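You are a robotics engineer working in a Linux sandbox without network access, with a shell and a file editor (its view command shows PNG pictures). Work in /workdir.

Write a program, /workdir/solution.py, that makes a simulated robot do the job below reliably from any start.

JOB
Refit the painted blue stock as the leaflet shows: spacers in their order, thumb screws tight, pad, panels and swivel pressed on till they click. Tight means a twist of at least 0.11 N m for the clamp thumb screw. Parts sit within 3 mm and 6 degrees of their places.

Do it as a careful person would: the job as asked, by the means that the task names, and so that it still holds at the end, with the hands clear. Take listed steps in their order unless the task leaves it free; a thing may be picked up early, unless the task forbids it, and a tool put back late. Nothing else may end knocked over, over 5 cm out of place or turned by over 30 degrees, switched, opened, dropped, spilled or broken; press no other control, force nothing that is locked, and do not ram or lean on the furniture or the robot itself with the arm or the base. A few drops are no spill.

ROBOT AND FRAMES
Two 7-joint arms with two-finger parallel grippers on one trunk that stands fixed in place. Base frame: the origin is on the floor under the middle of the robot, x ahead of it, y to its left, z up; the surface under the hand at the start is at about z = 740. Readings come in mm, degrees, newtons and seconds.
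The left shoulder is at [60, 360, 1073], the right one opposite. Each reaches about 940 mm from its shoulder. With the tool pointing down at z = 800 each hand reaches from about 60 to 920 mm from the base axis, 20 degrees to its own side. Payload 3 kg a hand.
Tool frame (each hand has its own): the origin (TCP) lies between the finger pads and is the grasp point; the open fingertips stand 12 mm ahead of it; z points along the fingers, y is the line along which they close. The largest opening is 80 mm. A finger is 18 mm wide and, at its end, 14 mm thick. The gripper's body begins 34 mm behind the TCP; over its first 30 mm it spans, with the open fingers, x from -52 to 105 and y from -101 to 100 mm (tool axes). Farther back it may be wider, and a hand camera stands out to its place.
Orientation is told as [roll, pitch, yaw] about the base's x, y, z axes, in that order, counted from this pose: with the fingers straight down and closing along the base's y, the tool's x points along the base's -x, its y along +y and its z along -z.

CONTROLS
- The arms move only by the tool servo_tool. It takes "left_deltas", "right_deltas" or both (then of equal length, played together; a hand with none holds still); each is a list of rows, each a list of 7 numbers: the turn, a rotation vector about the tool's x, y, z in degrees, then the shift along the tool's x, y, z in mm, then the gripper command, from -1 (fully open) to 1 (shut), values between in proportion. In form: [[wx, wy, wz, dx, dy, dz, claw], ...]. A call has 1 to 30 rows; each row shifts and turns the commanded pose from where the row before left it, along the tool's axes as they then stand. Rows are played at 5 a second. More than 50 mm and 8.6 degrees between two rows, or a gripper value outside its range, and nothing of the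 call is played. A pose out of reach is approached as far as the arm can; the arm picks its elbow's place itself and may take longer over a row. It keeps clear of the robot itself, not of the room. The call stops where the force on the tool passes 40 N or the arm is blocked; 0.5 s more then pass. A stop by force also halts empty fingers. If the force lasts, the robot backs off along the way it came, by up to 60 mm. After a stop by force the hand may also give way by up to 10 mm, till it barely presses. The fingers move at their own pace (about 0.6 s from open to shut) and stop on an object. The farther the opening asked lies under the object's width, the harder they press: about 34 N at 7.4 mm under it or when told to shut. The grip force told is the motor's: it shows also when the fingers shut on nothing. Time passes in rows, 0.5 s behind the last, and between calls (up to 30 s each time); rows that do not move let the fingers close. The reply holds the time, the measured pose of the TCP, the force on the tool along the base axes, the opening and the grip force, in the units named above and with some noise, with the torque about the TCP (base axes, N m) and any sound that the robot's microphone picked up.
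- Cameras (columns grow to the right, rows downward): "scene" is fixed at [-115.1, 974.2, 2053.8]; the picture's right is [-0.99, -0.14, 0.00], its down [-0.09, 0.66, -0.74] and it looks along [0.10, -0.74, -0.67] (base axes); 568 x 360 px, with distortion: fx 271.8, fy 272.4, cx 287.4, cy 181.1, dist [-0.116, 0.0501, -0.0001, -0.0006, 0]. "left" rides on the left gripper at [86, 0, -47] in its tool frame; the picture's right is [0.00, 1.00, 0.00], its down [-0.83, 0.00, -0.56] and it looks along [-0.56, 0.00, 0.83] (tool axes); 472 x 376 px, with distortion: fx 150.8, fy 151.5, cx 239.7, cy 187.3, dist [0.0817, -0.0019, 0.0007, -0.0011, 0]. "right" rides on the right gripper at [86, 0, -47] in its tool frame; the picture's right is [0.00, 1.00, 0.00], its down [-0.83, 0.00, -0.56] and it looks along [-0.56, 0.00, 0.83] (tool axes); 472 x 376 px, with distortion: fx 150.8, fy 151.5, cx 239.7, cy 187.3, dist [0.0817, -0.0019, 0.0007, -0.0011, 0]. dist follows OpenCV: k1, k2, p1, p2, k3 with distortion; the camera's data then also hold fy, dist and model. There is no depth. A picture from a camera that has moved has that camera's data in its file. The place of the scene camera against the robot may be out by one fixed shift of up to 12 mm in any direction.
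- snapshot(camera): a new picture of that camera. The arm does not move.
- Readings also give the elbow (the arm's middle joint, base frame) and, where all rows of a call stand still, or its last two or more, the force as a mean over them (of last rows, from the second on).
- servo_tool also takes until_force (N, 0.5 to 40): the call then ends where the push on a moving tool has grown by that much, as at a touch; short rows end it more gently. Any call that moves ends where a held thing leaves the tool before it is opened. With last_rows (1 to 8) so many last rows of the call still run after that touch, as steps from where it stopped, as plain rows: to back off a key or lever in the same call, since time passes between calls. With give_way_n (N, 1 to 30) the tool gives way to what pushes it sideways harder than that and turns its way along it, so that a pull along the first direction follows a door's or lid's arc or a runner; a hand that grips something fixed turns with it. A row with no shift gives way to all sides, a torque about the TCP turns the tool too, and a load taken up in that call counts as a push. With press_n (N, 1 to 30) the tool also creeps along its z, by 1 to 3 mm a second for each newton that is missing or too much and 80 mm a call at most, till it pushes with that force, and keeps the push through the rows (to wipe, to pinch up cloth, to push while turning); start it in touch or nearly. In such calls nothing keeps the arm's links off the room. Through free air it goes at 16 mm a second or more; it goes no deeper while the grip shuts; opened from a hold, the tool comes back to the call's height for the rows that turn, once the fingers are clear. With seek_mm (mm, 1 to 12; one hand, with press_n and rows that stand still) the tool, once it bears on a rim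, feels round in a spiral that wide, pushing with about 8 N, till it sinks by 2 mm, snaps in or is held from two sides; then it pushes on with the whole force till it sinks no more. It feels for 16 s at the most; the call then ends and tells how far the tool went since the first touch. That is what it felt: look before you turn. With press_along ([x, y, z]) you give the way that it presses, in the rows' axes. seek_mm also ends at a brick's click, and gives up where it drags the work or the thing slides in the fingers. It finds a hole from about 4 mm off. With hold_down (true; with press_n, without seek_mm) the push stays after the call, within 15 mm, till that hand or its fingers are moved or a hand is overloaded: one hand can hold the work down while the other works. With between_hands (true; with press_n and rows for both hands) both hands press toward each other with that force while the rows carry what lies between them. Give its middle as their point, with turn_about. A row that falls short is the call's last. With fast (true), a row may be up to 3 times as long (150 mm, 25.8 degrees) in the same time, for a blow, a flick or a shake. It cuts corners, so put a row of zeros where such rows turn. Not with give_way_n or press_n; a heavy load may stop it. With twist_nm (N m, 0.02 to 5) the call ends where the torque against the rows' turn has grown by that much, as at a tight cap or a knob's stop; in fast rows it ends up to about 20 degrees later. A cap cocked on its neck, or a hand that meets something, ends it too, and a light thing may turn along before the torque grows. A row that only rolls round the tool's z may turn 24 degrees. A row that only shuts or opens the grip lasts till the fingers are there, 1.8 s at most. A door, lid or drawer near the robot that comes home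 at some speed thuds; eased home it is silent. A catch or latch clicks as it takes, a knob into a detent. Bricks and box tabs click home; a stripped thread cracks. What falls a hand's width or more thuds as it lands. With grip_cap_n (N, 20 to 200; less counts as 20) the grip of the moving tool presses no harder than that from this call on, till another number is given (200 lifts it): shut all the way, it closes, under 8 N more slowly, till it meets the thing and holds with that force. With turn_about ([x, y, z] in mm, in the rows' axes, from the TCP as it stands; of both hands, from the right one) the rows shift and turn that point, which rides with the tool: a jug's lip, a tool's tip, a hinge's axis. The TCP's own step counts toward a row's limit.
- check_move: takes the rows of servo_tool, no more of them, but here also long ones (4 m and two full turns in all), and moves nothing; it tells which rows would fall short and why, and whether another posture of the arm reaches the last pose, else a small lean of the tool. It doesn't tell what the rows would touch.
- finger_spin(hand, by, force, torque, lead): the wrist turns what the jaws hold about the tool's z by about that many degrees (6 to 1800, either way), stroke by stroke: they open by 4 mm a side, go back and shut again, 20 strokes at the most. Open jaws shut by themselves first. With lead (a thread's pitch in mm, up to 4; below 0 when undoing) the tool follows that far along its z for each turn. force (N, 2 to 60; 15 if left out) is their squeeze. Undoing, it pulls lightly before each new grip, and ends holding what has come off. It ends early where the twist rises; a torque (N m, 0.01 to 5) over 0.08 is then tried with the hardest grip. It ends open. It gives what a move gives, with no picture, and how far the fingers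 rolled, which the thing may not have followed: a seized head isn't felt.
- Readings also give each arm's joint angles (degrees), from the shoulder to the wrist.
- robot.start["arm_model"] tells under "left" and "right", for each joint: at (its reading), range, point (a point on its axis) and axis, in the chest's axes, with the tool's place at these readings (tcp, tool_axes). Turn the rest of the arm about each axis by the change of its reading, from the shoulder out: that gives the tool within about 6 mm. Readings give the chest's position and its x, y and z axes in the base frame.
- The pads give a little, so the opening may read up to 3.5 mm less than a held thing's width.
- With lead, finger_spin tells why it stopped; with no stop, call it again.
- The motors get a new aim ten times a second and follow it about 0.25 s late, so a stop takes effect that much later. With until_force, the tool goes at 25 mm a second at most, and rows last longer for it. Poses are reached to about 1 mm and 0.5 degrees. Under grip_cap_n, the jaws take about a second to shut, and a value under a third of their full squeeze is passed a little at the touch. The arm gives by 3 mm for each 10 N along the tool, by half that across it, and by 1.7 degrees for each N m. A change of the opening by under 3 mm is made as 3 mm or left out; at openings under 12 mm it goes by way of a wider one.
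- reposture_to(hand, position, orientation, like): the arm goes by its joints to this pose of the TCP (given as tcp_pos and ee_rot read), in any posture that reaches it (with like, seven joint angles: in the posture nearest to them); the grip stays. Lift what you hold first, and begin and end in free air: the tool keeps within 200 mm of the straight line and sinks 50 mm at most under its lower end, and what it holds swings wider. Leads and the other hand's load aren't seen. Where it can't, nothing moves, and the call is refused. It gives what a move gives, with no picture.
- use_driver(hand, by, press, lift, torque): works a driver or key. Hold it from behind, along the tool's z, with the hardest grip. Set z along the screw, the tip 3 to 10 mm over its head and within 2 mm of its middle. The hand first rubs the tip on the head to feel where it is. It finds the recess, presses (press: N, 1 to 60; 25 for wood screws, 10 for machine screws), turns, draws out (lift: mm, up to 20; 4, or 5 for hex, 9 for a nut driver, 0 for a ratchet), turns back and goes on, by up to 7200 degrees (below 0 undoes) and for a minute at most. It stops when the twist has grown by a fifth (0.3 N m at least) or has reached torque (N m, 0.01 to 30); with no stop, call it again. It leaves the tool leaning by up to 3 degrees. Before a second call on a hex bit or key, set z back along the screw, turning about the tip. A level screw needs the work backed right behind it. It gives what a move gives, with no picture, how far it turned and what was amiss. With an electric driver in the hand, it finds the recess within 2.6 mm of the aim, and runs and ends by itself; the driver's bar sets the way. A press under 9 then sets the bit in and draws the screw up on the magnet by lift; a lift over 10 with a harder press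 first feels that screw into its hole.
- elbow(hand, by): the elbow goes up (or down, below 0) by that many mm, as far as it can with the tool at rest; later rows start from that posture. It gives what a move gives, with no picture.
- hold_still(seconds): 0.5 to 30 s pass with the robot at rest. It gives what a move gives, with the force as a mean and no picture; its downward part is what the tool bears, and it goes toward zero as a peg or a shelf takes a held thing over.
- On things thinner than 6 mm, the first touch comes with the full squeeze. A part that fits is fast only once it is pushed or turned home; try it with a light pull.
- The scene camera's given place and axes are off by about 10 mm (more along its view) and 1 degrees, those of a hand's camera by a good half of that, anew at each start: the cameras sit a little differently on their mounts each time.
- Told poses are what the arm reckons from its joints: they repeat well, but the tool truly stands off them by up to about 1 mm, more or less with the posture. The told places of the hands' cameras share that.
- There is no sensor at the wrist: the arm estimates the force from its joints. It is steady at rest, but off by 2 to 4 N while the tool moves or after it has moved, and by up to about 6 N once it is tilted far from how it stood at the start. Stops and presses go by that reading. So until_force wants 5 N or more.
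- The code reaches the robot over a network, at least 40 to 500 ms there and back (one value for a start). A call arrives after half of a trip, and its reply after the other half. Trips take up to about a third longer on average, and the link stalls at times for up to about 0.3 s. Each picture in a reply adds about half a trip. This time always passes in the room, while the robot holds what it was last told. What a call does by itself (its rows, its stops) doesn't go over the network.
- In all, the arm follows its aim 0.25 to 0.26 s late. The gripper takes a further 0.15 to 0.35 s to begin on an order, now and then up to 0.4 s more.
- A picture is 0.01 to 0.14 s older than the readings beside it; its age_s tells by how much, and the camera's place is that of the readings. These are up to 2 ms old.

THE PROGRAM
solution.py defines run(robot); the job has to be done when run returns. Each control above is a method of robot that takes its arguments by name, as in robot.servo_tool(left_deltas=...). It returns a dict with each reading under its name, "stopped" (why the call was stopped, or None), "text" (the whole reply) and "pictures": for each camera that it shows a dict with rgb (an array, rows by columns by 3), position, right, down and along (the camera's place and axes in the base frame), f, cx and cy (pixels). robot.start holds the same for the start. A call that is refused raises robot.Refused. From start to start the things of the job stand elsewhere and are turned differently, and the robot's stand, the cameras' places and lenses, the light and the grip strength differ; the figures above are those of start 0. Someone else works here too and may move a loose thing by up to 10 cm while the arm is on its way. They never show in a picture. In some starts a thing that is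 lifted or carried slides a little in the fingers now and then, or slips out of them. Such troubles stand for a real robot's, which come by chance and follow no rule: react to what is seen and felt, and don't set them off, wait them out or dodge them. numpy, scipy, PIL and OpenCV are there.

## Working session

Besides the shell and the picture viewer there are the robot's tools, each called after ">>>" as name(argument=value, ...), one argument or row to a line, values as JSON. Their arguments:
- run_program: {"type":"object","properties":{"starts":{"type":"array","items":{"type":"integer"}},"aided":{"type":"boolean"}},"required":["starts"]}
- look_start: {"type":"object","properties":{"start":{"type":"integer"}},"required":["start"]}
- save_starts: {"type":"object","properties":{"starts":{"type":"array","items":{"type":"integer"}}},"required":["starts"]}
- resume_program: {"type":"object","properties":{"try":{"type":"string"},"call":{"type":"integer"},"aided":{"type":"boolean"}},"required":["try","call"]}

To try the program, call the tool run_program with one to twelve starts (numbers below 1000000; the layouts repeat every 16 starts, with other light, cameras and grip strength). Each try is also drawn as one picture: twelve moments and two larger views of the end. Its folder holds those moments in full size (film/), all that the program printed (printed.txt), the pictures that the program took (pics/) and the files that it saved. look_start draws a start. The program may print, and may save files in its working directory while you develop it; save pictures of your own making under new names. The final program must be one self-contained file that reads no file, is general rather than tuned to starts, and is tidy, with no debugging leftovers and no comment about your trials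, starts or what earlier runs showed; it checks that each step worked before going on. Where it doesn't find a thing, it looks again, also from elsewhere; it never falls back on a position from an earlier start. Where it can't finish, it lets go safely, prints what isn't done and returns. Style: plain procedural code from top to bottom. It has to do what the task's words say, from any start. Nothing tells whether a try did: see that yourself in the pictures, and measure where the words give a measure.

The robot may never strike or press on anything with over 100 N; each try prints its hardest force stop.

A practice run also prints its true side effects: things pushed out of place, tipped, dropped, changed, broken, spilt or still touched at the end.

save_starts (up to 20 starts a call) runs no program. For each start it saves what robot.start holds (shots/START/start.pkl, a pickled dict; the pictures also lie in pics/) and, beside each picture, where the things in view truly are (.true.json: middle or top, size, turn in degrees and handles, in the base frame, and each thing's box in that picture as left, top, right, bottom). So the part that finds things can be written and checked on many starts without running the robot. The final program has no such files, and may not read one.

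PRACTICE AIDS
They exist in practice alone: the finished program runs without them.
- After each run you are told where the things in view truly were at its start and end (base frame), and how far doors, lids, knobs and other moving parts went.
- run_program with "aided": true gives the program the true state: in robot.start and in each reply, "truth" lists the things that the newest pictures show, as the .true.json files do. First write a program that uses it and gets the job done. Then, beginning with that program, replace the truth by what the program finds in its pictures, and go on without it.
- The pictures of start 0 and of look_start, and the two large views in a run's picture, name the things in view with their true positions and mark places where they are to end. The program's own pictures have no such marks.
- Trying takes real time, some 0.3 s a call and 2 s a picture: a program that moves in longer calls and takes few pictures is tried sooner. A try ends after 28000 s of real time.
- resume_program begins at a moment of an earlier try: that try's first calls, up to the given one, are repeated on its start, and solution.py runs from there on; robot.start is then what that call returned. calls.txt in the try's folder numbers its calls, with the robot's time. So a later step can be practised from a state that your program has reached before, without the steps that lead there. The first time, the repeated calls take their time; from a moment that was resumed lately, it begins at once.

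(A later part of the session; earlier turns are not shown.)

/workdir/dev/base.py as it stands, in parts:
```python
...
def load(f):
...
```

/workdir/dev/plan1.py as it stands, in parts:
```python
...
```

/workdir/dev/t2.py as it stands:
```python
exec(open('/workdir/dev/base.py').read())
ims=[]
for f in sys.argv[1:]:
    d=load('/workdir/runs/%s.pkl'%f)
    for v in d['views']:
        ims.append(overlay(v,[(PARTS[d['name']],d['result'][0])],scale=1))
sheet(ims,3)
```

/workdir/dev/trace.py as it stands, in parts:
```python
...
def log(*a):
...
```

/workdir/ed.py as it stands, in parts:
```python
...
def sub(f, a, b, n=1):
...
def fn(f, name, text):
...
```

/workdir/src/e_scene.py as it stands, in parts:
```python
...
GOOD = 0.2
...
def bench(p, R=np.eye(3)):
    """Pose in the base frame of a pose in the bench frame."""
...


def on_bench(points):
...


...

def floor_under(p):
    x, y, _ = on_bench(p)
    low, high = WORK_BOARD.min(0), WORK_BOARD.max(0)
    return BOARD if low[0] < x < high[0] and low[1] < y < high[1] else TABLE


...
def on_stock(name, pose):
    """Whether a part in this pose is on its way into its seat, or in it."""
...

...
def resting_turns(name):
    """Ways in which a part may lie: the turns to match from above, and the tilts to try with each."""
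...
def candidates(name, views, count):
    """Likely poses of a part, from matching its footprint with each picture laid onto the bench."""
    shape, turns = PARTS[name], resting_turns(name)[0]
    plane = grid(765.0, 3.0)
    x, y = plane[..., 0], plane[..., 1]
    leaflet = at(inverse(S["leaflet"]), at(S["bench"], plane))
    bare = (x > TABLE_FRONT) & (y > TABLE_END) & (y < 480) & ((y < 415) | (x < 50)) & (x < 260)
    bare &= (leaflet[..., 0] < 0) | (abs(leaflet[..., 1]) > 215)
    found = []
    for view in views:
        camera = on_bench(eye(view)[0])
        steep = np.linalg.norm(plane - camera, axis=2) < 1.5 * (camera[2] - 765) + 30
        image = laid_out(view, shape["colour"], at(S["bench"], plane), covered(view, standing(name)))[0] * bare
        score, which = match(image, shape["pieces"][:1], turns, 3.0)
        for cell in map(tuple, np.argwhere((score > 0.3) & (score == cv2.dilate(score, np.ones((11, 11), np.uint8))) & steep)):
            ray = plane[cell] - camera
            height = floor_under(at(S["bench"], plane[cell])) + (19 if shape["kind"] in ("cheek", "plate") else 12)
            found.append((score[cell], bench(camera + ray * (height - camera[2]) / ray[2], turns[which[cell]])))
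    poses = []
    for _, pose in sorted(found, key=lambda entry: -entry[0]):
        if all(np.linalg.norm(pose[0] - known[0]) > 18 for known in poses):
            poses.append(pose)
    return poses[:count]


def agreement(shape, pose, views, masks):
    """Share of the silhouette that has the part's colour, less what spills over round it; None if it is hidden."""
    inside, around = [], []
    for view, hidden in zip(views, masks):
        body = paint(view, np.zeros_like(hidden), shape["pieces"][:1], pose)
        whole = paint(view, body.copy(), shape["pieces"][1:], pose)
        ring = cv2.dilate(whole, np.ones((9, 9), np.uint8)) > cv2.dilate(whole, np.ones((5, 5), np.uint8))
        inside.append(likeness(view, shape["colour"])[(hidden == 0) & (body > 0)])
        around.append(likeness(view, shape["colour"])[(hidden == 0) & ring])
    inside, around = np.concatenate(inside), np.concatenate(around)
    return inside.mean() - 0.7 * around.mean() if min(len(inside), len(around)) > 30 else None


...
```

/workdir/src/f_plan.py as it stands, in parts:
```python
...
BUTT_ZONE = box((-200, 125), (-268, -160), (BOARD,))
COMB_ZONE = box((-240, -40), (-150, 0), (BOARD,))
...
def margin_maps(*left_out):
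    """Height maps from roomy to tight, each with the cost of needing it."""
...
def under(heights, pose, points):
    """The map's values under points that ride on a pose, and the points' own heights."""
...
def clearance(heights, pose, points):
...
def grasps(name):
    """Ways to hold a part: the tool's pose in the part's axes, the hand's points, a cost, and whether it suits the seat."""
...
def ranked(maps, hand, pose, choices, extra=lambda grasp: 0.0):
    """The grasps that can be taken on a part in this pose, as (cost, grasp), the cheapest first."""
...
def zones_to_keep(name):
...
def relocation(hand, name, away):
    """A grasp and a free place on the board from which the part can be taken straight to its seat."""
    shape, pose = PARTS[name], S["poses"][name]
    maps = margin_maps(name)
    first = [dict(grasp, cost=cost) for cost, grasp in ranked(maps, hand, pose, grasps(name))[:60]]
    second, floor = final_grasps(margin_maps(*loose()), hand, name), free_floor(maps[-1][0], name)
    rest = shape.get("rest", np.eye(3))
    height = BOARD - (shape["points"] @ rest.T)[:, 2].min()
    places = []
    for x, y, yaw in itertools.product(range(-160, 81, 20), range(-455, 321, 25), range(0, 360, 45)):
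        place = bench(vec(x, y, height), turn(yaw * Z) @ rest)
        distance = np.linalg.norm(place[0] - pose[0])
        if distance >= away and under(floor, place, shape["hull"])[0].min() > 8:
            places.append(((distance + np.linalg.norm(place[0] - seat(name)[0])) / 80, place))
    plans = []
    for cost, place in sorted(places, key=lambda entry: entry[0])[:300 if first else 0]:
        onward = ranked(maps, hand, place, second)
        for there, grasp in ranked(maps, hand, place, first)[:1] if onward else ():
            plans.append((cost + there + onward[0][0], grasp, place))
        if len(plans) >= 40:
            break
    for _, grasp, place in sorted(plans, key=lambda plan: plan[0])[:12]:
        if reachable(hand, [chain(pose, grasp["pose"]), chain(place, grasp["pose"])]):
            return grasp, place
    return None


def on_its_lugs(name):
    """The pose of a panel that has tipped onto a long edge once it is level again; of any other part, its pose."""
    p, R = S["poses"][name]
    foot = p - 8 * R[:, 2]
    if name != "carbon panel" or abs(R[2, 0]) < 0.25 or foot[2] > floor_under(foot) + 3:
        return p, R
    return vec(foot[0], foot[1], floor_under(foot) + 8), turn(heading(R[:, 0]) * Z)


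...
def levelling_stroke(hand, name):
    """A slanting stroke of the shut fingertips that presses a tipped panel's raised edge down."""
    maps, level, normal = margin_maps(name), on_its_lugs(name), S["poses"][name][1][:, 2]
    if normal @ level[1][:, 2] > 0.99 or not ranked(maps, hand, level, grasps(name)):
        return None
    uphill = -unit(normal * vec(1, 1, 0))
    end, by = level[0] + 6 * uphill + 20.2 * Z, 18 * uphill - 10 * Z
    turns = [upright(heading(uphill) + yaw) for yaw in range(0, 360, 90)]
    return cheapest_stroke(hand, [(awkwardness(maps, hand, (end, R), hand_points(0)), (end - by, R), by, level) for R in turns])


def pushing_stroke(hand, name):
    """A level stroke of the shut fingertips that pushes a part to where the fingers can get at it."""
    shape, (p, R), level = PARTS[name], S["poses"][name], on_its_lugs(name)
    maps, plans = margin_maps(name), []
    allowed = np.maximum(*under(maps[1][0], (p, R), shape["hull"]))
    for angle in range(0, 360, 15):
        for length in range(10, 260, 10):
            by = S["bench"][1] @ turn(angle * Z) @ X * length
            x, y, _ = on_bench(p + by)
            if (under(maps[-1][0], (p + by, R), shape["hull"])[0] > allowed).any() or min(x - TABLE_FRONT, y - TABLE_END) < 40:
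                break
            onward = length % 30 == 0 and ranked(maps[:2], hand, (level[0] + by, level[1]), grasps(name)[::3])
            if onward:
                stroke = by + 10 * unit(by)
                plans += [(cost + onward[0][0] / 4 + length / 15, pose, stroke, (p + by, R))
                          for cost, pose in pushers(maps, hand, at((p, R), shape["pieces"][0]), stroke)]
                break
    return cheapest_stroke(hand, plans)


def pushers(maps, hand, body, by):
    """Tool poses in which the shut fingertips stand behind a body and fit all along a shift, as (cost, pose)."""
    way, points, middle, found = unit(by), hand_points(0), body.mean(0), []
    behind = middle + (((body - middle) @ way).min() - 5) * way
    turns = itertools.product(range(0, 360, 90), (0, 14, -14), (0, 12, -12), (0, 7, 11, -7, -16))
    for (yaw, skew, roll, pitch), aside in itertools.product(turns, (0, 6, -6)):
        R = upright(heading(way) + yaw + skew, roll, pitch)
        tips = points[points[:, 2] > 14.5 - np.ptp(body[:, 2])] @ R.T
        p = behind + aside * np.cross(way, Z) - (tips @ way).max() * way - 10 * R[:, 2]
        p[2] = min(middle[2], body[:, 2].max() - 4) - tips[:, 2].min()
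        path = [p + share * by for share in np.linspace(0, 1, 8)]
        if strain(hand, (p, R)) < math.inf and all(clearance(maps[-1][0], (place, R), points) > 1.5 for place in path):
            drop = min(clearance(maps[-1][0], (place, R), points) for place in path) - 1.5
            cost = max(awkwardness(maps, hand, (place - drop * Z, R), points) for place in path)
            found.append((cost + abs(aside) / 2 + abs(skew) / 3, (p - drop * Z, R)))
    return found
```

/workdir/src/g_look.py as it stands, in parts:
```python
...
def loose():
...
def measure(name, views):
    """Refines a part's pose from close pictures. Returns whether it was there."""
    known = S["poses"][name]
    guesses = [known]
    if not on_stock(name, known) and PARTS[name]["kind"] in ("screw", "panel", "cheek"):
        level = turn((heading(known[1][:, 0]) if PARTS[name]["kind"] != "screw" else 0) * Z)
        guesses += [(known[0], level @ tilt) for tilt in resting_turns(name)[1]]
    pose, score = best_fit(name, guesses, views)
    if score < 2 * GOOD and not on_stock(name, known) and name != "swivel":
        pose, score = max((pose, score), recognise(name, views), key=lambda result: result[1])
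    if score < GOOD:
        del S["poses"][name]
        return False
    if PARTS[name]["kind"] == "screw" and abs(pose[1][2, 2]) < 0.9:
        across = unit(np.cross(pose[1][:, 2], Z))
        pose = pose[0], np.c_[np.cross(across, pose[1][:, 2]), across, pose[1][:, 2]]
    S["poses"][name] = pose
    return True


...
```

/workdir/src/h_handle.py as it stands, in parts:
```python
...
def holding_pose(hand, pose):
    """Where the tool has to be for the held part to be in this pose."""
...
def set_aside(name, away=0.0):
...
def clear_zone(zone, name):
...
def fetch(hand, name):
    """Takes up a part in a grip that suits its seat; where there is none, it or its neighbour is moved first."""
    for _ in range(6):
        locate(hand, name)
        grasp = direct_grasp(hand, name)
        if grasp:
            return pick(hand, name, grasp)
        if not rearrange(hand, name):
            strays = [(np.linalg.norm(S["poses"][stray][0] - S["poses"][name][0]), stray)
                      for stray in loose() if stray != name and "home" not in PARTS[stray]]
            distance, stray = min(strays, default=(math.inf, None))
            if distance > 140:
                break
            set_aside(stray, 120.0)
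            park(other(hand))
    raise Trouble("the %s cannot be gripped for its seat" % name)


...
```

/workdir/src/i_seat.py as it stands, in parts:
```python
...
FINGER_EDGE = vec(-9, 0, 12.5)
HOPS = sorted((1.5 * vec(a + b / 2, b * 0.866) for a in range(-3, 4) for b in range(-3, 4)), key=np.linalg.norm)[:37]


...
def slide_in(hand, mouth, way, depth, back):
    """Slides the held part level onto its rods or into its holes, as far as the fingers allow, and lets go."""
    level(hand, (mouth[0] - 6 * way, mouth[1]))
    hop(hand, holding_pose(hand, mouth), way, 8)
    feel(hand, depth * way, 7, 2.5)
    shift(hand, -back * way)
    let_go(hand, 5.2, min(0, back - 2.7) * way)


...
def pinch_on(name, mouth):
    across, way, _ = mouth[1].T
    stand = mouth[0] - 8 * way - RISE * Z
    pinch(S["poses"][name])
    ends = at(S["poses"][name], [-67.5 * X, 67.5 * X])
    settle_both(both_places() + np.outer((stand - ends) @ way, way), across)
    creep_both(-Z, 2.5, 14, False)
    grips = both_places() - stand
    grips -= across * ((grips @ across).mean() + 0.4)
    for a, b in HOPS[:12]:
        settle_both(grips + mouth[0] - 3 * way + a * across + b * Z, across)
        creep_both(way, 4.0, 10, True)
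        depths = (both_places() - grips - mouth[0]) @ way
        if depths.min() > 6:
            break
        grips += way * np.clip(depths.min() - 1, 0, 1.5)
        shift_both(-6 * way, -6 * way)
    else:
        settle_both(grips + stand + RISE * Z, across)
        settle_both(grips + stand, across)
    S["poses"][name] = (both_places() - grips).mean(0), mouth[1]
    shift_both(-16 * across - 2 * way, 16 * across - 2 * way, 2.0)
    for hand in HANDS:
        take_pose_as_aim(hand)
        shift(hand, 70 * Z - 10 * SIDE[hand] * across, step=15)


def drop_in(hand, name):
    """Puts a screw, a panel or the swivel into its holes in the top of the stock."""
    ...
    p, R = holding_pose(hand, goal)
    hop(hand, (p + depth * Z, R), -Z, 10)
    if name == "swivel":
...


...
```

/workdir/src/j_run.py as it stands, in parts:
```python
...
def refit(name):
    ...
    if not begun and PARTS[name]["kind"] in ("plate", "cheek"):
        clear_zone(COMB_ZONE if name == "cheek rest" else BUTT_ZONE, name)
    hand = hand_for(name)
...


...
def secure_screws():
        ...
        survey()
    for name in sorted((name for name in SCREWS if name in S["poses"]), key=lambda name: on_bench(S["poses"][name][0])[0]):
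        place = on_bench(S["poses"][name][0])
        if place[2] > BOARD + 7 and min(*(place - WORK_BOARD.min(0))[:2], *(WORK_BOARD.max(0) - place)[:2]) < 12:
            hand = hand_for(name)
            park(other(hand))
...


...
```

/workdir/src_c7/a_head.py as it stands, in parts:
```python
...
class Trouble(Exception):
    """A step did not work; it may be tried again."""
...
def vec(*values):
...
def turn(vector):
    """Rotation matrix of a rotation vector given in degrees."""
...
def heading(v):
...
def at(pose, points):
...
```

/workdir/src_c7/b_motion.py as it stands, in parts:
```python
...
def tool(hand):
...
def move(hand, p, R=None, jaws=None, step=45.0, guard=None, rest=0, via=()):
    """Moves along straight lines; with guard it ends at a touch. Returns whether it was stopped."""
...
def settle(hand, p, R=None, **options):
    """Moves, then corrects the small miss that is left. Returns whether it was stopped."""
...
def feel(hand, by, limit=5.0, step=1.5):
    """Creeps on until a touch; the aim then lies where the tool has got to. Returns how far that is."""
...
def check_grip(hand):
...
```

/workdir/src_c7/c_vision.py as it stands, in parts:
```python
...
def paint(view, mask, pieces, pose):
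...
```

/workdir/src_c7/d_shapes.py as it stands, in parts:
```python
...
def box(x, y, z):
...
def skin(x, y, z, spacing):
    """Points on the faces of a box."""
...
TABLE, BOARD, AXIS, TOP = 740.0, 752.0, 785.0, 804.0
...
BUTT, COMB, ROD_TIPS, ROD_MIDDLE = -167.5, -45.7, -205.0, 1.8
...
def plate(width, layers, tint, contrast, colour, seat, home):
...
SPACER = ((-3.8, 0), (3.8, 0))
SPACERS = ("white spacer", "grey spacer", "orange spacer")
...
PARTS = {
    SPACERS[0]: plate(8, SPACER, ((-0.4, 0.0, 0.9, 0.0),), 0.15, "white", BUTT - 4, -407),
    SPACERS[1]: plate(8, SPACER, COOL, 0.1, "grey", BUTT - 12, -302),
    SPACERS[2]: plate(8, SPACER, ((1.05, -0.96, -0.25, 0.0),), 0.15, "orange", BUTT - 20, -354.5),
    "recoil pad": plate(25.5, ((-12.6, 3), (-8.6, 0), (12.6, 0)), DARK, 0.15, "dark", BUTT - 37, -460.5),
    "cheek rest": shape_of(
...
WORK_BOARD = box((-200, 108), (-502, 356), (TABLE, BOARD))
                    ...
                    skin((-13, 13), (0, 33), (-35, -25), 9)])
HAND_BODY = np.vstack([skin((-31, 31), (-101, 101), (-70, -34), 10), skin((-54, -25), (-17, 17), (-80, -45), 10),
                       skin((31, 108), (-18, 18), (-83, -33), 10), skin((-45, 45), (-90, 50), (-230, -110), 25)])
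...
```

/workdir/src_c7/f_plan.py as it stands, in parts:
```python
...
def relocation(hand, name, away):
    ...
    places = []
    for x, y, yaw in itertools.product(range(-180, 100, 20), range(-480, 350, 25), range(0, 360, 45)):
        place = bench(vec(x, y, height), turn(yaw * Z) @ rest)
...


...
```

```bash
cd /workdir && cat > dev/hops.py <<'E'
import re,glob,sys,numpy as np
from PIL import Image, ImageDraw
S=[]
for d in sorted(glob.glob('/workdir/runs/%s_start*'%sys.argv[1])):
    cur=None
    for l in open(d+'/log.txt'):
        b=l[11:]
        if b.startswith('PART'):
            cur=dict(name=d.split('/')[-1][:3]+'/'+d.split('start')[-1]+' '+b[5:11],h=[]); S.append(cur)
        m=re.search(r'feel \w+ \[(.*?)\] went (\S+) at \[(.*?)\]',b)
        if m and cur:
            by=np.array(m.group(1).split(),float); p=np.array(m.group(3).split(),float)
            if abs(np.linalg.norm(by)-13.5)<.1 or abs(np.linalg.norm(by)-11.5)<.1:
                k=np.abs(by).argmax(); cur['h'].append((*np.delete(p,k),float(m.group(2))))
S=[s for s in S if len(s['h'])>=int(sys.argv[2])]
W=Image.new('RGB',(300*5,300*((len(S)+4)//5)),'white'); D=ImageDraw.Draw(W)
for i,s in enumerate(S):
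    o=np.array([i%5*300+150,i//5*300+150]); h=np.array(s['h']); D.text((o[0]-145,o[1]-148),s['name'],fill='blue'); D.rectangle([*(o-150),*(o+150)],outline='grey')
    for j,(a,b,w) in enumerate(h):
        q=o+(np.array([a,b])-h[0,:2])*26
        D.ellipse([*(q-1.5),*(q+1.5)],fill='black'); D.text((q[0]-8,q[1]+1),'%.1f'%w,fill='red' if w>6.7 else 'green' if w>np.median(h[:,2])+0.7 else 'black')
W.save('/workdir/v/a.png')
E
python3 dev/hops.py '0[45][0185]' 6
```

```text
(no output)
```

View /workdir/v/a.png

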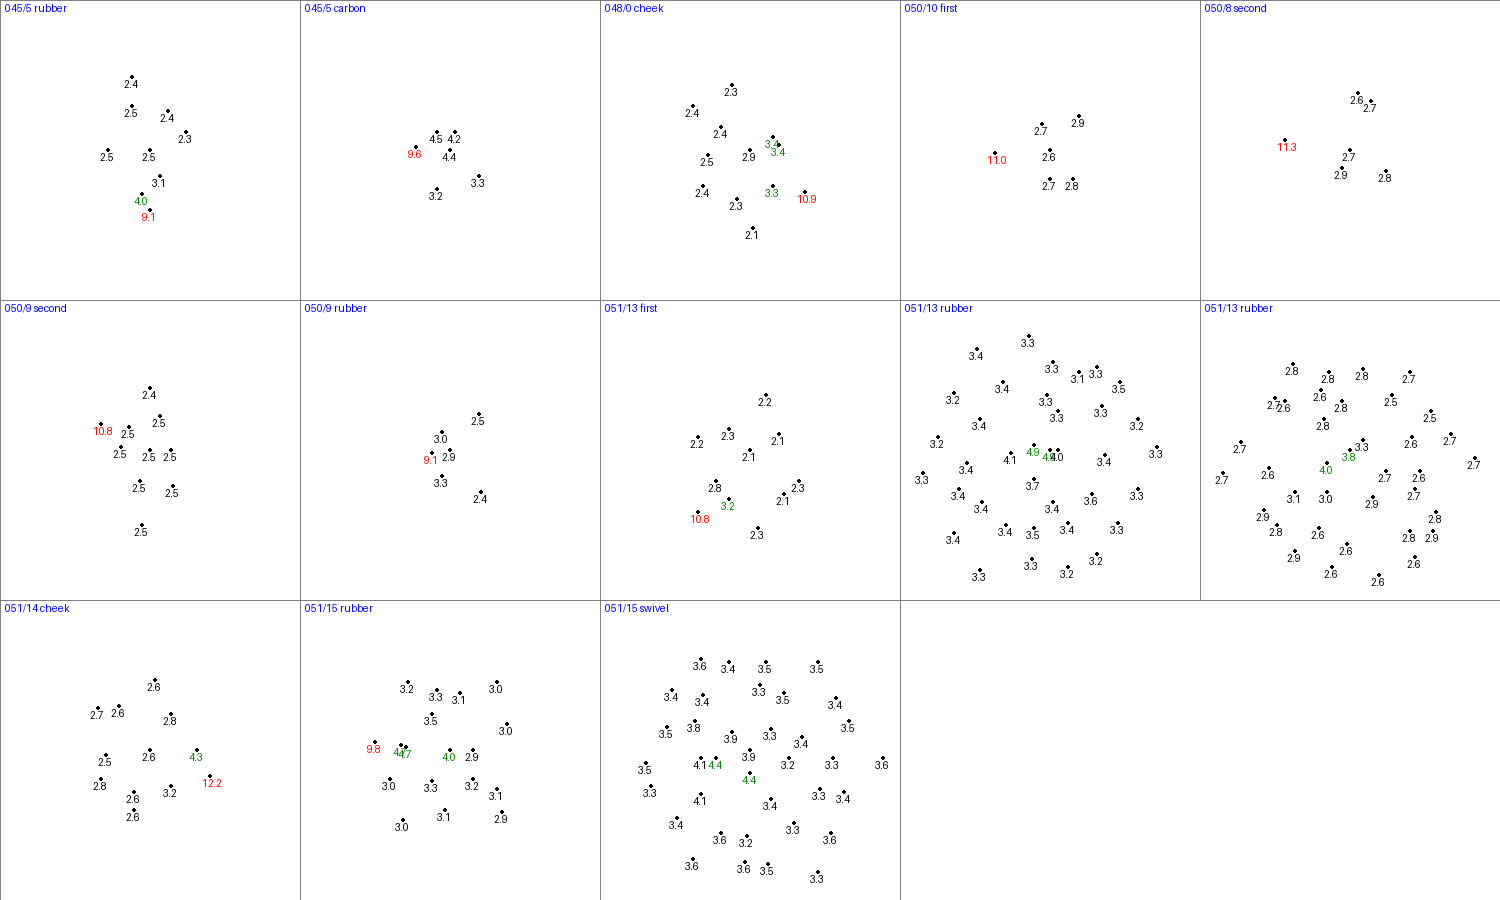

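```bash
cd /workdir && awk '/PART recoil/{f=1} /PART cheek/{f=0} f' runs/051_start11/log.txt | cut -c1-190 | sed 's/  */ /g' | head -40; awk '$1>=1033 && $1<=1135' runs/050_start10/log.txt | grep "fit\|pick\|TROUBLE" | cut -c1-170; awk '$1>=1135 && $1<=1190' runs/050_start10/log.txt | grep "fit\|pick\|TROUBLE" | cut -c1-170;  grep -h "fit white" runs/05[01]*/log.txt | awk '{print $7}' | tr '\n' ' '
```

```text
 294 315 PART recoil pad real 200
 306 322 stock [ -2.5 2.4 785.2] yaw 0.0 err [-1.7 0.4 0.2] yaw 0.0
 318 330 fit recoil pad score 0.61 at [ 5.3 -459.6 771.8] yaw 0.1 tilt 0.3 | err [-0.8 0.4 0.8] true yaw 0.0 tilt 90 pics [55]
 319 330 pick right recoil pad cost 7.0 lean [0.3 0.2] yaw 0 at [ 0. 0. 20.] cant 0
 324 337 picked w 24.6
 331 348 feel right [ -0. -0. -21.] went 14.0 at [ -1.2 -223.6 792.2] F [1.4 2.4 1.2] stop
 332 350 press right 12 at [ -1.2 -223.4 792.2] F [-3.1 1. 11.6]
 348 363 fit recoil pad score 0.38 at [ -0.9 -223.2 772.1] yaw -0.0 tilt 0.3 | err [-1.1 0.8 1.1] true yaw 0.0 tilt 90 pics [59]
 348 363 fit recoil pad score 0.24 at [ -0.5 -224. 771. ] yaw 0.8 tilt 1.3 | err [-0.6 0. -0. ] true yaw 0.0 tilt 90 pics [59]
 348 363 fit recoil pad score 0.38 at [ -0.9 -223.2 772. ] yaw 0.0 tilt 0.1 | err [-1.1 0.8 1. ] true yaw 0.0 tilt 90 pics [59]
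 362 390 pinched L [ -77.9 -225.7 781.2] [-17.9 -1.5 -0.1] R [ 72.2 -229. 780.9] [20.7 1. 0.2]
 373 405 creep [-0. -0. -1.] L [ -78.7 -225.9 769.6] [-19.9 -0.7 3.6] R [ 74. -229.2 777.1] [20.8 2.3 6.6]
 381 417 creep [-0. 1. 0.] L [ -78.2 -215.2 783.3] [-17.5 -9.1 -4.4] R [ 74.6 -218.6 790.4] [19.5 -4.6 -0.5]
 390 429 creep [-0. 1. 0.] L [ -78.8 -216. 783.9] [-18.1 -5.2 -2.3] R [ 73.6 -219.5 792.3] [19.5 -0.1 -0.2]
 400 442 creep [-0. 1. 0.] L [ -79.2 -215.7 782.5] [-17.8 -5.8 -2.2] R [ 73.5 -220.4 788.5] [20.3 -5.4 -2. ]
 410 456 creep [-0. 1. 0.] L [ -77.9 -215.6 783.9] [-17.7 -7. -5. ] R [ 74.7 -219.1 791.7] [17.9 -2. 3.1]
 415 462 creep [-0. 1. 0.] L [ -77.5 -215.4 781.6] [-19. -2.8 -2.7] R [ 75.3 -220.7 789.5] [21.3 -3.1 1.1]
 420 469 creep [-0. 1. 0.] L [ -79.9 -216.3 783.4] [-19.9 -4.3 -3.3] R [ 72.7 -220.3 790.6] [20.2 -3.2 1.5]
 430 483 creep [-0. 1. 0.] L [ -76.7 -215.4 783.2] [-20.8 -3.3 -2.4] R [ 76. -218.6 791.9] [20.4 -2.9 2.6]
 440 496 creep [-0. 1. 0.] L [ -78.2 -216.8 786.1] [-19.2 -7.9 -3.4] R [ 74.6 -219.4 792.7] [21.1 -3.4 0.8]
 449 508 creep [-0. 1. 0.] L [ -78.3 -215.2 780.8] [-21.3 -3.4 -2.2] R [ 74.4 -220.1 788.9] [23.3 -2.9 0.2]
 455 516 creep [-0. 1. 0.] L [ -80.9 -216.2 784.4] [-19.5 -5.7 -3.5] R [ 71.8 -220.2 791.3] [22.2 -4.5 0.3]
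 461 524 creep [-0. 1. 0.] L [ -80.7 -216.2 781.4] [-22.1 -3.4 -2.3] R [ 72. -220. 788.9] [22.6 -2.7 0.4]
 471 538 creep [-0. 1. 0.] L [ -76.6 -216.3 784. ] [-20.4 -7.3 -5.7] R [ 76.1 -218.2 792.1] [20.5 -4. 0. ]
 494 565 fit recoil pad score 0.37 at [ -2.9 -220.7 771.8] yaw -0.1 tilt 0.1 | err [-1. 0.3 0.8] true yaw 0.0 tilt 90 pics [62]
 494 565 fit recoil pad score 0.37 at [ -2.9 -220.7 771.9] yaw -0.1 tilt 0.2 | err [-1.1 0.3 0.9] true yaw 0.0 tilt 90 pics [62]
 494 565 fit recoil pad score 0.37 at [ -2.9 -220.7 771.8] yaw -0.1 tilt 0.1 | err [-1.1 0.3 0.8] true yaw 0.0 tilt 90 pics [62]
 507 589 pinched L [ -79.6 -223. 781.1] [-18.4 -1.1 -1. ] R [ 70.8 -226.1 780.5] [18.5 1.2 3.4]
 516 602 creep [-0. -0. -1.] L [ -82.1 -227.2 771.9] [-21.4 -0.8 2.6] R [ 71.1 -229.3 777.3] [21. 2.6 6.6]
 524 613 creep [-0. 1. 0.] L [ -77.8 -218.8 786.5] [-18.6 -4.8 -2.1] R [ 75.2 -222.4 791.2] [20.9 -3.7 -1.5]
 532 624 creep [-0. 1. 0.] L [ -79. -218.9 786.9] [-18.9 -6.9 -2.9] R [ 74.2 -219.8 792.7] [22.1 -2.3 1. ]
 538 632 creep [-0. 1. 0.] L [ -79.1 -219.2 784.8] [-20.3 -3.4 -2. ] R [ 73.9 -222.1 789.7] [22.5 -3. 2. ]
 545 642 creep [-0. 1. 0.] L [ -77.9 -218.6 787. ] [-18.9 -7.5 -4.3] R [ 75.2 -221.1 793.4] [21. -2.6 1.6]
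 552 651 creep [-0. 1. 0.] L [ -77.6 -219.3 784.4] [-19. -3.5 -2.5] R [ 75.7 -222.6 789.5] [20.5 -2.2 1.8]
 561 663 creep [-0. 1. 0.] L [ -79.6 -219.8 785.4] [-18.9 -4.9 -3.2] R [ 73.5 -222.5 790.8] [21. -3.1 1.7]
 570 675 creep [-0. 1. 0.] L [ -77.4 -219.1 786.1] [-19.9 -3.6 -1.4] R [ 75.8 -222.4 790.9] [24. -4.3 0.5]
 575 682 creep [-0. 1. 0.] L [ -78.3 -220.1 788.4] [-20.9 -8. -2.8] R [ 74.8 -221.2 793.6] [21.9 -2.4 0.9]
 582 692 creep [-0. 1. 0.] L [ -78.4 -219.9 783.4] [-21.4 -3. -2.3] R [ 74.8 -222.4 787.3] [21.8 -2.5 0.4]
 590 702 creep [-0. 1. 0.] L [ -81.1 -219.6 786.7] [-20.2 -6.4 -2.7] R [ 71.9 -222.7 792.2] [22. -3. 1.3]
 599 714 creep [-0. 1. 0.] L [ -80.7 -219.5 784.9] [-20.4 -4.9 -1.4] R [ 72.3 -222.1 789.2] [21. -3.7 0.1]
1057  1367    fit first thumb screw score 0.21 at [-110.1  247.5  767.7] yaw -57.0 tilt 88.6 | err [16.5 17.4  1.4] true yaw 135.0 tilt 90 pics [179]
1057  1367    fit first thumb screw score 0.33 at [-109.2  248.5  767.6] yaw 122.3 tilt 89.0 | err [-0.1  0.5  1.4] true yaw 135.0 tilt 90 pics [179]
1058  1367   pick left first thumb screw cost 9.8 lean [-31.   31.2] yaw 45 at [4.2 0.  4.2] cant 0
1062  1380 TROUBLE <run_path>.Trouble: the fingers met something beside the first thumb screw ['f', 'refit', 'bring', 'drop_in', 'fetch', 'f', 'pick', 'approach']
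1118  1428    fit first thumb screw score 0.34 at [-109.1  248.4  767.4] yaw -35.7 tilt 88.5 | err [0.1 0.4 1.1] true yaw 135.0 tilt 90 pics [193]
1118  1428    fit first thumb screw score 0.34 at [-109.1  248.4  767.5] yaw -36.7 tilt 88.4 | err [0.1 0.4 1.1] true yaw 135.0 tilt 90 pics [193]
1119  1428   pick left first thumb screw cost 9.7 lean [-30.8  30.7] yaw 45 at [4.2 0.  4.2] cant 0
1123  1440 TROUBLE <run_path>.Trouble: the fingers met something beside the first thumb screw ['f', 'refit', 'bring', 'drop_in', 'fetch', 'f', 'pick', 'approach']
1180  1491    fit first thumb screw score 0.36 at [-109.4  248.4  767.6] yaw 147.5 tilt 89.2 | err [-0.2  0.4  1.4] true yaw 135.0 tilt 90 pics [207]
1180  1491    fit first thumb screw score 0.35 at [-109.4  248.5  767.6] yaw -32.0 tilt 89.1 | err [-0.2  0.5  1.4] true yaw 135.0 tilt 90 pics [207]
1181  1491   pick left first thumb screw cost 18.7 lean [-31.2  31.2] yaw 45 at [4.2 0.  4.2] cant 0
0.25 0.22 0.01 0.02 0.02 0.08 0.06 0.17 0.09 0.08 0.06 0.17 0.09 0.11 0.09 0.07 0.09 0.07 0.26 0.22 0.01 0.72 0.25 0.22 0.08 0.46 0.28 0.24 0.58 0.27 0.24 0.01 0.01 0.01 0.57 0.29 0.24 0.59 0.27 0.23 0.01 0.53 0.28 0.24 0.62 0.28 0.25 0.61 0.28 0.09 0.08 0.59 
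```

```bash
cd /workdir && ls runs/050_start10/fit*; python3 dev/t2.py 050_start10/fit038 050_start10/fit055 050_start10/fit071
```

```text
runs/050_start10/fit022.pkl
runs/050_start10/fit027.pkl
runs/050_start10/fit031.pkl
runs/050_start10/fit038.pkl
runs/050_start10/fit041.pkl
runs/050_start10/fit051.pkl
runs/050_start10/fit055.pkl
runs/050_start10/fit062.pkl
runs/050_start10/fit071.pkl
runs/050_start10/fit075.pkl
runs/050_start10/fit090.pkl
runs/050_start10/fit094.pkl
runs/050_start10/fit101.pkl
runs/050_start10/fit105.pkl
runs/050_start10/fit108.pkl
runs/050_start10/fit112.pkl
runs/050_start10/fit119.pkl
runs/050_start10/fit123.pkl
runs/050_start10/fit126.pkl
runs/050_start10/fit133.pkl
runs/050_start10/fit137.pkl
runs/050_start10/fit143.pkl
runs/050_start10/fit147.pkl
runs/050_start10/fit150.pkl
runs/050_start10/fit153.pkl
runs/050_start10/fit156.pkl
runs/050_start10/fit160.pkl
runs/050_start10/fit168.pkl
runs/050_start10/fit179.pkl
runs/050_start10/fit193.pkl
runs/050_start10/fit207.pkl
runs/050_start10/fit212.pkl
runs/050_start10/fit218.pkl
runs/050_start10/fit223.pkl
runs/050_start10/fit229.pkl
runs/050_start10/fit234.pkl
runs/050_start10/fit240.pkl
runs/050_start10/fit245.pkl
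runs/050_start10/fit251.pkl
runs/050_start10/fit256.pkl
```

View /workdir/v/a.png

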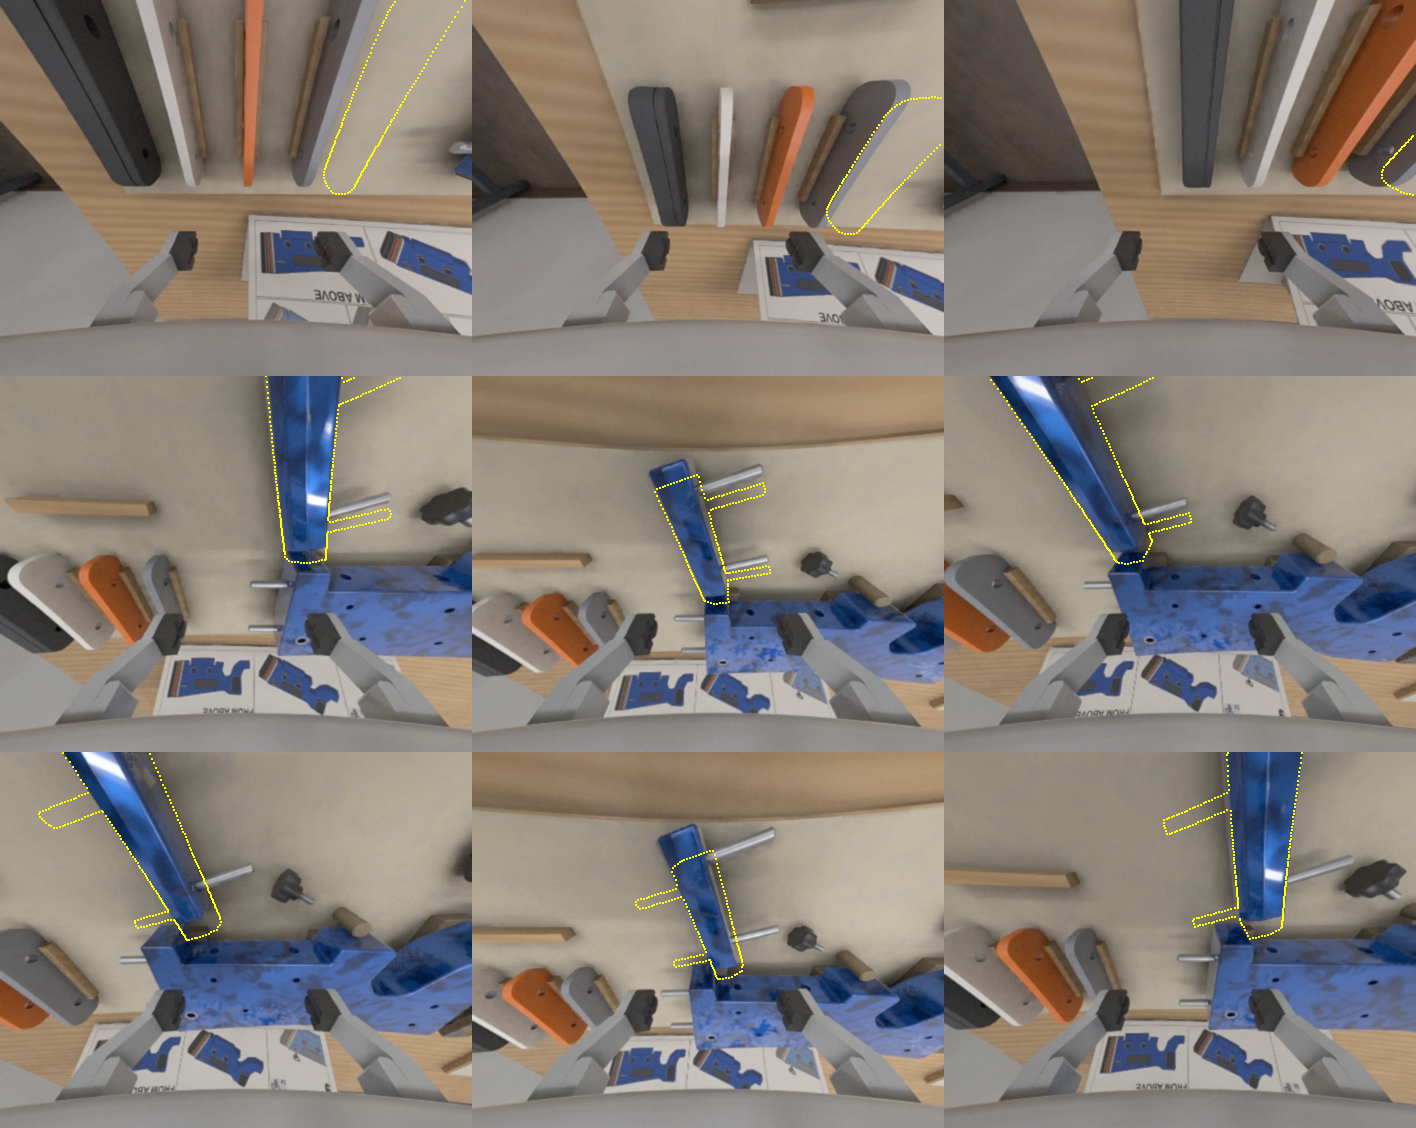

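```bash
cd /workdir && awk '/PART recoil/{f=1} /PART cheek/{f=0} f' runs/051_start11/log.txt | cut -c1-190 | sed 's/  */ /g' | tail -n +41; for d in runs/04[58]_* runs/05[01]_*; do grep -A1 "creep \[-*0. -*0. -1\|creep \[-* *0\. *-*0\. *-1" $d/log.txt | sed 's/  */ /g; s/\[ /[/g' | awk -v d=${d:5} 'NR%3==1{printf "%s stand L z %s R z %s", d, $10, $17} NR%3==2{print "  first hop Ly",$9,"Ry",$16}'; done
```

```text
 608 726 creep [-0. 1. 0.] L [ -76.9 -218.8 786.7] [-20.6 -6.2 -3.7] R [ 76.4 -221. 792.5] [23.2 -3.6 1.4]
 634 758 fit recoil pad score 0.40 at [ -1.3 -219.6 771.7] yaw 0.8 tilt 0.1 | err [-0.5 0.4 0.7] true yaw 1.0 tilt 90 pics [65]
 651 788 pinched L [ -78.4 -222.4 781.1] [-16.3 -1.7 -0.8] R [ 72.2 -225. 781.3] [18.8 1.3 -0.4]
 660 800 creep [-0. -0. -1.] L [ -80.3 -226.1 771.9] [-19.8 -2. 2.4] R [ 72.9 -230.1 777.7] [21.5 2.1 4.2]
 673 819 creep [-0. 1. 0.] L [ -78.3 -208.2 785.1] [-20.7 -1.6 -1.4] R [ 74.7 -210.8 792.6] [22.2 0.4 0.7]
 689 836 fit recoil pad score 0.66 at [ -2.1 -203.1 784.6] yaw 0.2 tilt 0.1 | err [-1.3 0.9 -0.4] true yaw 0.0 tilt 90 pics [68]
 696 847 feel right [-0. 21. 0.] went 10.1 at [ -1.6 -227.8 795.3] F [ 1. -0.4 -0.1] stop
 703 858 feel left [ -0. -0. -12.] went 7.3 at [ -7.9 19.6 816.4] F [ 1.3 -0.4 -0.2] stop
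 704 859 press left 25 at [ -7.8 19.5 816.3] F [-7.4 5.5 25.1]
 705 860 press right 16 at [ -1.6 -227.2 795.9] F [ 0.8 -17. 0.4]
 706 860 heard: snap
 706 862 press right 24 at [ -0.9 -226.2 795.5] F [ 1.4 -23.9 1.4]
 722 878 stock [ -2.9 2.6 785.2] yaw 0.0 err [-1.1 -0.4 0.2] yaw 0.0
 722 878 fit recoil pad score 0.81 at [ -1.9 -202.1 785.5] yaw 0.1 tilt 0.1 | err [-1.1 -0.1 0.5] true yaw 0.0 tilt 90 pics [71]
 722 878 home recoil pad
045_start2 stand L z 772.9] R z 777.2]  first hop Ly -210.1 Ry -211.
045_start3 stand L z 769.3] R z 778.1]  first hop Ly -209. Ry -211.2
045_start4 stand L z 772.5] R z 778.1]  first hop Ly -209.9 Ry -213.3
045_start5 stand L z 771.6] R z 780.1]  first hop Ly -208.8 Ry -208.4
045_start6 stand L z 773.8] R z 776.3]  first hop Ly -207.5 Ry -209.3
048_start0 stand L z 772.2] R z 777.8]  first hop Ly -208.4 Ry -210.6
048_start1 stand L z 773.2] R z 777.1]  first hop Ly -207.8 Ry -212.
048_start2 stand L z 771.9] R z 780.6]  first hop Ly -210.1 Ry -212.2
048_start3 stand L z 769.4] R z 777.4]  first hop Ly -211. Ry -211.2
048_start7 stand L z 769.8] R z 777.3]  first hop Ly -206.3 Ry -207.7
050_start10 stand L z 771.3] R z 783.4]  first hop Ly -210.2 Ry -211.7
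050_start8 stand L z 768.9] R z 777.2]  first hop Ly -208.4 Ry -211.8
050_start9 stand L z 770.1] R z 779.2]  first hop Ly -218.5 Ry -220.1
051_start11 stand L z 769.6] R z 777.1]  first hop Ly -215.2 Ry -218.6
051_start11 stand L z 771.9] R z 777.3]  first hop Ly -218.8 Ry -222.4
051_start11 stand L z 771.9] R z 777.7]  first hop Ly -208.2 Ry -210.8
051_start12 stand L z 771.9] R z 778.  first hop Ly -210.5 Ry -210.7
051_start13 stand L z 769.2] R z 777.6]  first hop Ly -216. Ry -218.7
051_start14 stand L z 766.7] R z 777.2]  first hop Ly -208.6 Ry -207.8
051_start15 stand L z 772.1] R z 778.  first hop Ly -210.4 Ry -211.2
051_start3 stand L z 770.5] R z 777.6]  first hop Ly -211.9 Ry [77.5
```

```bash
cd /workdir && cat > /tmp/e.py <<'E'
import sys; sys.path.insert(0,'/workdir')
from ed import *
sub('i', '''HOPS = sorted((1.5 * vec(a + b / 2, b * 0.866) for a in range(-3, 4) for b in range(-3, 4)), key=np.linalg.norm)[:37]
''', '''SPOTS = box(np.arange(-6, 6.1, 0.25), np.arange(-6, 6.1, 0.25), (0,))[:, :2]
LATTICE = sorted((1.5 * vec(a + b / 2, b * 0.866) for a in range(-2, 3) for b in range(-2, 3)), key=np.linalg.norm)[:13]
''')
sub('i', 'for a, b in HOPS[:12]:', 'for a, b in LATTICE:')
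fn('i', 'hop', '''
def likeliest_spot(tried):
    """Where the holes most likely are, from the offsets and depths tried: on their bevelled rims a part sinks a little."""
    odds = np.exp(-(SPOTS ** 2).sum(1) / 8)
    for a, b, depth in tried:
        apart = np.linalg.norm(SPOTS - (a, b), axis=1)
        sunk = max(0, depth - np.percentile([entry[2] for entry in tried[-10:]], 25))
        on_rim, on_flat = (np.exp(-3 * (sunk - expected) ** 2) for expected in (np.maximum(1.9 - 1.2 * apart, 0), 0))
        odds *= np.clip((apart - 0.3) / 0.7, 0.05, 1) * (on_rim + 0.4 * on_flat + 0.02)
    return SPOTS[odds.argmax()]


def hop(hand, mouth, way, depth, limit):
    """Tries the held part at offsets round the tool pose at its holes' mouths, until it slips in."""
    first = S["stock"][1] @ (Y if abs(way @ S["stock"][1][:, 0]) > 0.7 else X)
    axes, tried = np.array([first, np.cross(way, first), way]), []
    for _ in range(40):
        start = mouth[0] + vec(*likeliest_spot(tried), -3.5) @ axes
        if settle(hand, start, mouth[1], guard=9, step=5):
            check_grip(hand)
            break
        feel(hand, (3.5 + depth) * way, limit)
        check_grip(hand)
        tried.append(axes @ (tool(hand)[0] - mouth[0]))
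        if tried[-1][2] > 3.2:
            return
        move(hand, start, step=3)
    raise Trouble("the %s did not find its holes" % S["held"][hand][0])
''')
sub('i', 'hop(hand, holding_pose(hand, mouth), way, 8)', 'hop(hand, holding_pose(hand, mouth), way, 8, 5.5)')
sub('i', 'hop(hand, (p + depth * Z, R), -Z, 10)', 'hop(hand, (p + depth * Z, R), -Z, 10, 7.0)')
# white spacer: judge colour by its lit top
sub('e', '''        body = paint(view, np.zeros_like(hidden), shape["pieces"][:1], pose)
        whole = paint(view, body.copy(), shape["pieces"][1:], pose)
''', '''        body = paint(view, np.zeros_like(hidden), [shape.get("lit", shape["pieces"][0])], pose)
        whole = paint(view, np.zeros_like(hidden), shape["pieces"], pose)
''')
sub('d', '''    SPACERS[0]: plate(8, SPACER, ((-0.4, 0.0, 0.9, 0.0),), 0.15, "white", BUTT - 4, -407),
''', '''    SPACERS[0]: dict(plate(8, SPACER, ((-0.4, 0.0, 0.9, 0.0),), 0.15, "white", BUTT - 4, -407),
                     lit=box((-52, 52), (-3, 3), (19,))),
''')
# measure
sub('g', '''    if score < 2 * GOOD and not on_stock(name, known) and name != "swivel":
''', '''    if score < 2 * GOOD and len(guesses) > 1:
''')
sub('g', '''        guesses += [(known[0], level @ tilt) for tilt in resting_turns(name)[1]]
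''', '''        slides = (0, -14, 14, -28, 28) if name == "cheek rest" else (0,)
        guesses += [(known[0] + slide * level[:, 1], level @ tilt) for tilt in resting_turns(name)[1] for slide in slides]
''')
sub('e', '''    bare &= (leaflet[..., 0] < 0) | (abs(leaflet[..., 1]) > 215)
''', '''    bare &= (leaflet[..., 0] < 0) | (abs(leaflet[..., 1]) > 215)
    bare &= x < WORK_BOARD[:, 0].max() if shape["colour"] in ("white", "grey") else True
''')
# zones
fn('h', 'clear_zone', '''
def clear_zones(name):
    """Moves other parts, the small ones first, out of the zones where the hands have yet to work."""
    for stray in loose()[::-1] * 3:
        pose = S["poses"][stray]
        points = on_bench(at(pose, PARTS[stray]["hull"]))[:, :2]
        inside = [((points > zone.min(0)[:2]) & (points < zone.max(0)[:2])).all(1).any() for zone in zones_to_keep(stray)]
        if stray != name and not on_stock(stray, pose) and any(inside):
            set_aside(stray)
''')
sub('j', '''        clear_zone(COMB_ZONE if name == "cheek rest" else BUTT_ZONE, name)''', '''        clear_zones(name)''')
sub('f', 'range(-160, 81, 20), range(-455, 321, 25)', 'range(-180, 100, 20), range(-480, 350, 25)')
sub('f', '''        if distance >= away and under(floor, place, shape["hull"])[0].min() > 8:
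''', '''        may_roll_off = shape["kind"] == "screw" and from_the_edge(place[0]) < 30
        if distance >= away and not may_roll_off and under(floor, place, shape["hull"])[0].min() > 8:
''')
fn('e', 'floor_under', '''
def from_the_edge(p):
    """How far a point lies inside the board's edges."""
    place = on_bench(p)
    return min(*(place - WORK_BOARD.min(0))[:2], *(WORK_BOARD.max(0) - place)[:2])


def floor_under(p):
    return BOARD if from_the_edge(p) > 0 else TABLE
''')
sub('j', '''        place = on_bench(S["poses"][name][0])
        if place[2] > BOARD + 7 and min(*(place - WORK_BOARD.min(0))[:2], *(WORK_BOARD.max(0) - place)[:2]) < 12:
''', '''        if S["poses"][name][0][2] > BOARD + 7 and from_the_edge(S["poses"][name][0]) < 12:
''')
sub('j', 'key=lambda name: on_bench(S["poses"][name][0])[0])', 'key=lambda name: S["poses"][name][0][0])')
# levelling needs room
fn('f', 'on_its_lugs', '''
def on_its_lugs(maps, name, pose):
    """The pose of a panel that has tipped onto a long edge once it is level again, if it has the room; else the pose."""
    p, R = pose
    foot = p - 8 * R[:, 2]
    level = vec(foot[0], foot[1], floor_under(foot) + 8), turn(heading(R[:, 0]) * Z)
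    tipped = name == "carbon panel" and abs(R[2, 0]) > 0.25 and foot[2] < floor_under(foot) + 3
    return level if tipped and clearance(maps[2][0], level, PARTS[name]["points"]) > -1 else pose
''')
sub('f', '''    maps, level, normal = margin_maps(name), on_its_lugs(name), S["poses"][name][1][:, 2]
''', '''    maps, normal = margin_maps(name), S["poses"][name][1][:, 2]
    level = on_its_lugs(maps, name, S["poses"][name])
''')
sub('f', '''    shape, (p, R), level = PARTS[name], S["poses"][name], on_its_lugs(name)
''', '''    shape, (p, R) = PARTS[name], S["poses"][name]
''')
sub('f', '''            onward = length % 30 == 0 and ranked(maps[:2], hand, (level[0] + by, level[1]), grasps(name)[::3])
''', '''            after = on_its_lugs(maps, name, (p + by, R))
            onward = (length < 30 or length % 30 == 0) and ranked(maps[:2], hand, after, grasps(name)[::3])
''')
sub('f', '''    behind = middle + (((body - middle) @ way).min() - 5) * way
''', '''    along = (body - middle) @ way
    behind, rear = middle + (along.min() - 5) * way, body[along < along.min() + 2]
    highest = min(max(middle[2], rear[:, 2].mean() - 3), body[:, 2].max() - 4)
''')
sub('f', '''        p[2] = min(middle[2], body[:, 2].max() - 4) - tips[:, 2].min()
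''', '''        p[2] = highest - tips[:, 2].min()
''')
sub('h', '''    for _ in range(6):
        locate''', '''    for _ in range(8):
        locate''')
sub('d', '''skin((-31, 31), (-101, 101), (-70, -34), 10), skin((-54, -25), (-17, 17), (-80, -45), 10),''', '''skin((-32, 32), (-101, 101), (-70, -33), 10), skin((-56, -25), (-18, 18), (-80, -43), 10),''')
E
python3 /tmp/e.py; cat > /tmp/t.py <<'E'
exec(open('/workdir/dev/base.py').read())
rng=np.random.default_rng(0)
H=sorted((1.5 * vec(a + b / 2, b * 0.866) for a in range(-3, 4) for b in range(-3, 4)), key=np.linalg.norm)[:37]
for cap,fun,sig in ((0.45,1,1.0),(0.45,1,1.8),(0.3,1,1.0),(0.9,0,1.0),(0.9,0,1.8),(0.6,0.4,1.3)):
    res=[]
    for k in range(150):
        hole=rng.normal(0,sig,2); r=[]
        for mode in (0,1):
            tried=[]
            for n in range(40):
                q=(likeliest_spot(tried) if mode else H[n%37])+rng.normal(0,0.3,2); d=np.linalg.norm(q-hole)
                if d<cap: break
                tried.append((*q,fun*max(0,1.9-1.2*d)+rng.normal(0,0.15)))
            r.append(n+1)
        res.append(r)
    res=np.array(res); print(cap,fun,sig,'mean',res.mean(0),'fail',(res==40).mean(0))
for f in ('050_start10/fit055','050_start10/fit071','050_start10/fit038','051_start11/fit025'):
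    d=load('/workdir/runs/%s.pkl'%f); name=d['name']
    S['poses'][name]=d['guesses'][0] if 'cheek' in name else bench(vec(*PARTS[name]['home']))
    bf=best_fit
    def best_fit(*a):
        r=bf(*a); print('   ',name,'%.2f'%r[1],on_bench(r[0][0]),heading(r[0][1][:,0])); return r
    measure(name,d['views']); best_fit=bf
E
python3 /tmp/t.py; python3 dev/plan1.py 048_start3/fit139 051_start3/fit129 051_start3/fit145 050_start10/fit027
```

```text
0.45 1 1.0 mean [27.37  6.  ] fail [0.6 0. ]
0.45 1 1.8 mean [29.25 10.14] fail [0.63 0.01]
0.3 1 1.0 mean [33.57 10.85] fail [0.79 0.03]
0.9 0 1.0 mean [7.85 5.03] fail [0.06 0.01]
0.9 0 1.8 mean [11.77 10.91] fail [0.07 0.05]
0.6 0.4 1.3 mean [22.57  9.7 ] fail [0.4  0.01]
    cheek rest 0.54 [-133.57 -174.04  771.38] 105.26832824174345
    cheek rest 0.47 [-135.84 -150.3   771.  ] 106.51477923549325
    white spacer 0.58 [  11.93 -406.84  772.16] 0.1316132486531439
    white spacer 0.62 [   5.31 -406.47  771.94] -0.03642003597813028
048_start3/fit139 [129.13  57.27 747.23] [0.45 0.03 0.89] left [626.3   43.41   0.  ] 3796
   push None 5.3 s
   left direct None | reloc None 0.9 6.5 s
051_start3/fit129 [122.46 151.76 747.41] [0.45 0.05 0.89] left [626.34  43.4    0.  ] 3796
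   push None 4.1 s
   left direct None | reloc None 0.8 5.4 s
051_start3/fit145 [116.35 151.76 747.42] [0.46 0.01 0.89] left [626.34  43.4    0.  ] 3796
   push (array([156.75, 214.21, 755.71]), (array([ 0.,  7., -0.]), -30.074953282094015), array([-10.02, -17.31,   0.  ])) 18.1 s
   left direct None | reloc None 0.8 19.8 s
050_start10/fit027 [-153.57 -203.37  771.33] [ 0.01 -0.01  1.  ] left [674.8  143.75   0.  ] 324
   push (array([-223.95, -205.4 ,  766.  ]), (array([ 0., -0.,  0.]), 179.94818762255557), array([20.  , -0.02,  0.  ])) 44.3 s
   left direct cost 7.0 lean [0.57 0.32] yaw 41 at [0.75 0.   4.  ] jaws 49 | reloc None 0.0 44.8 s
```

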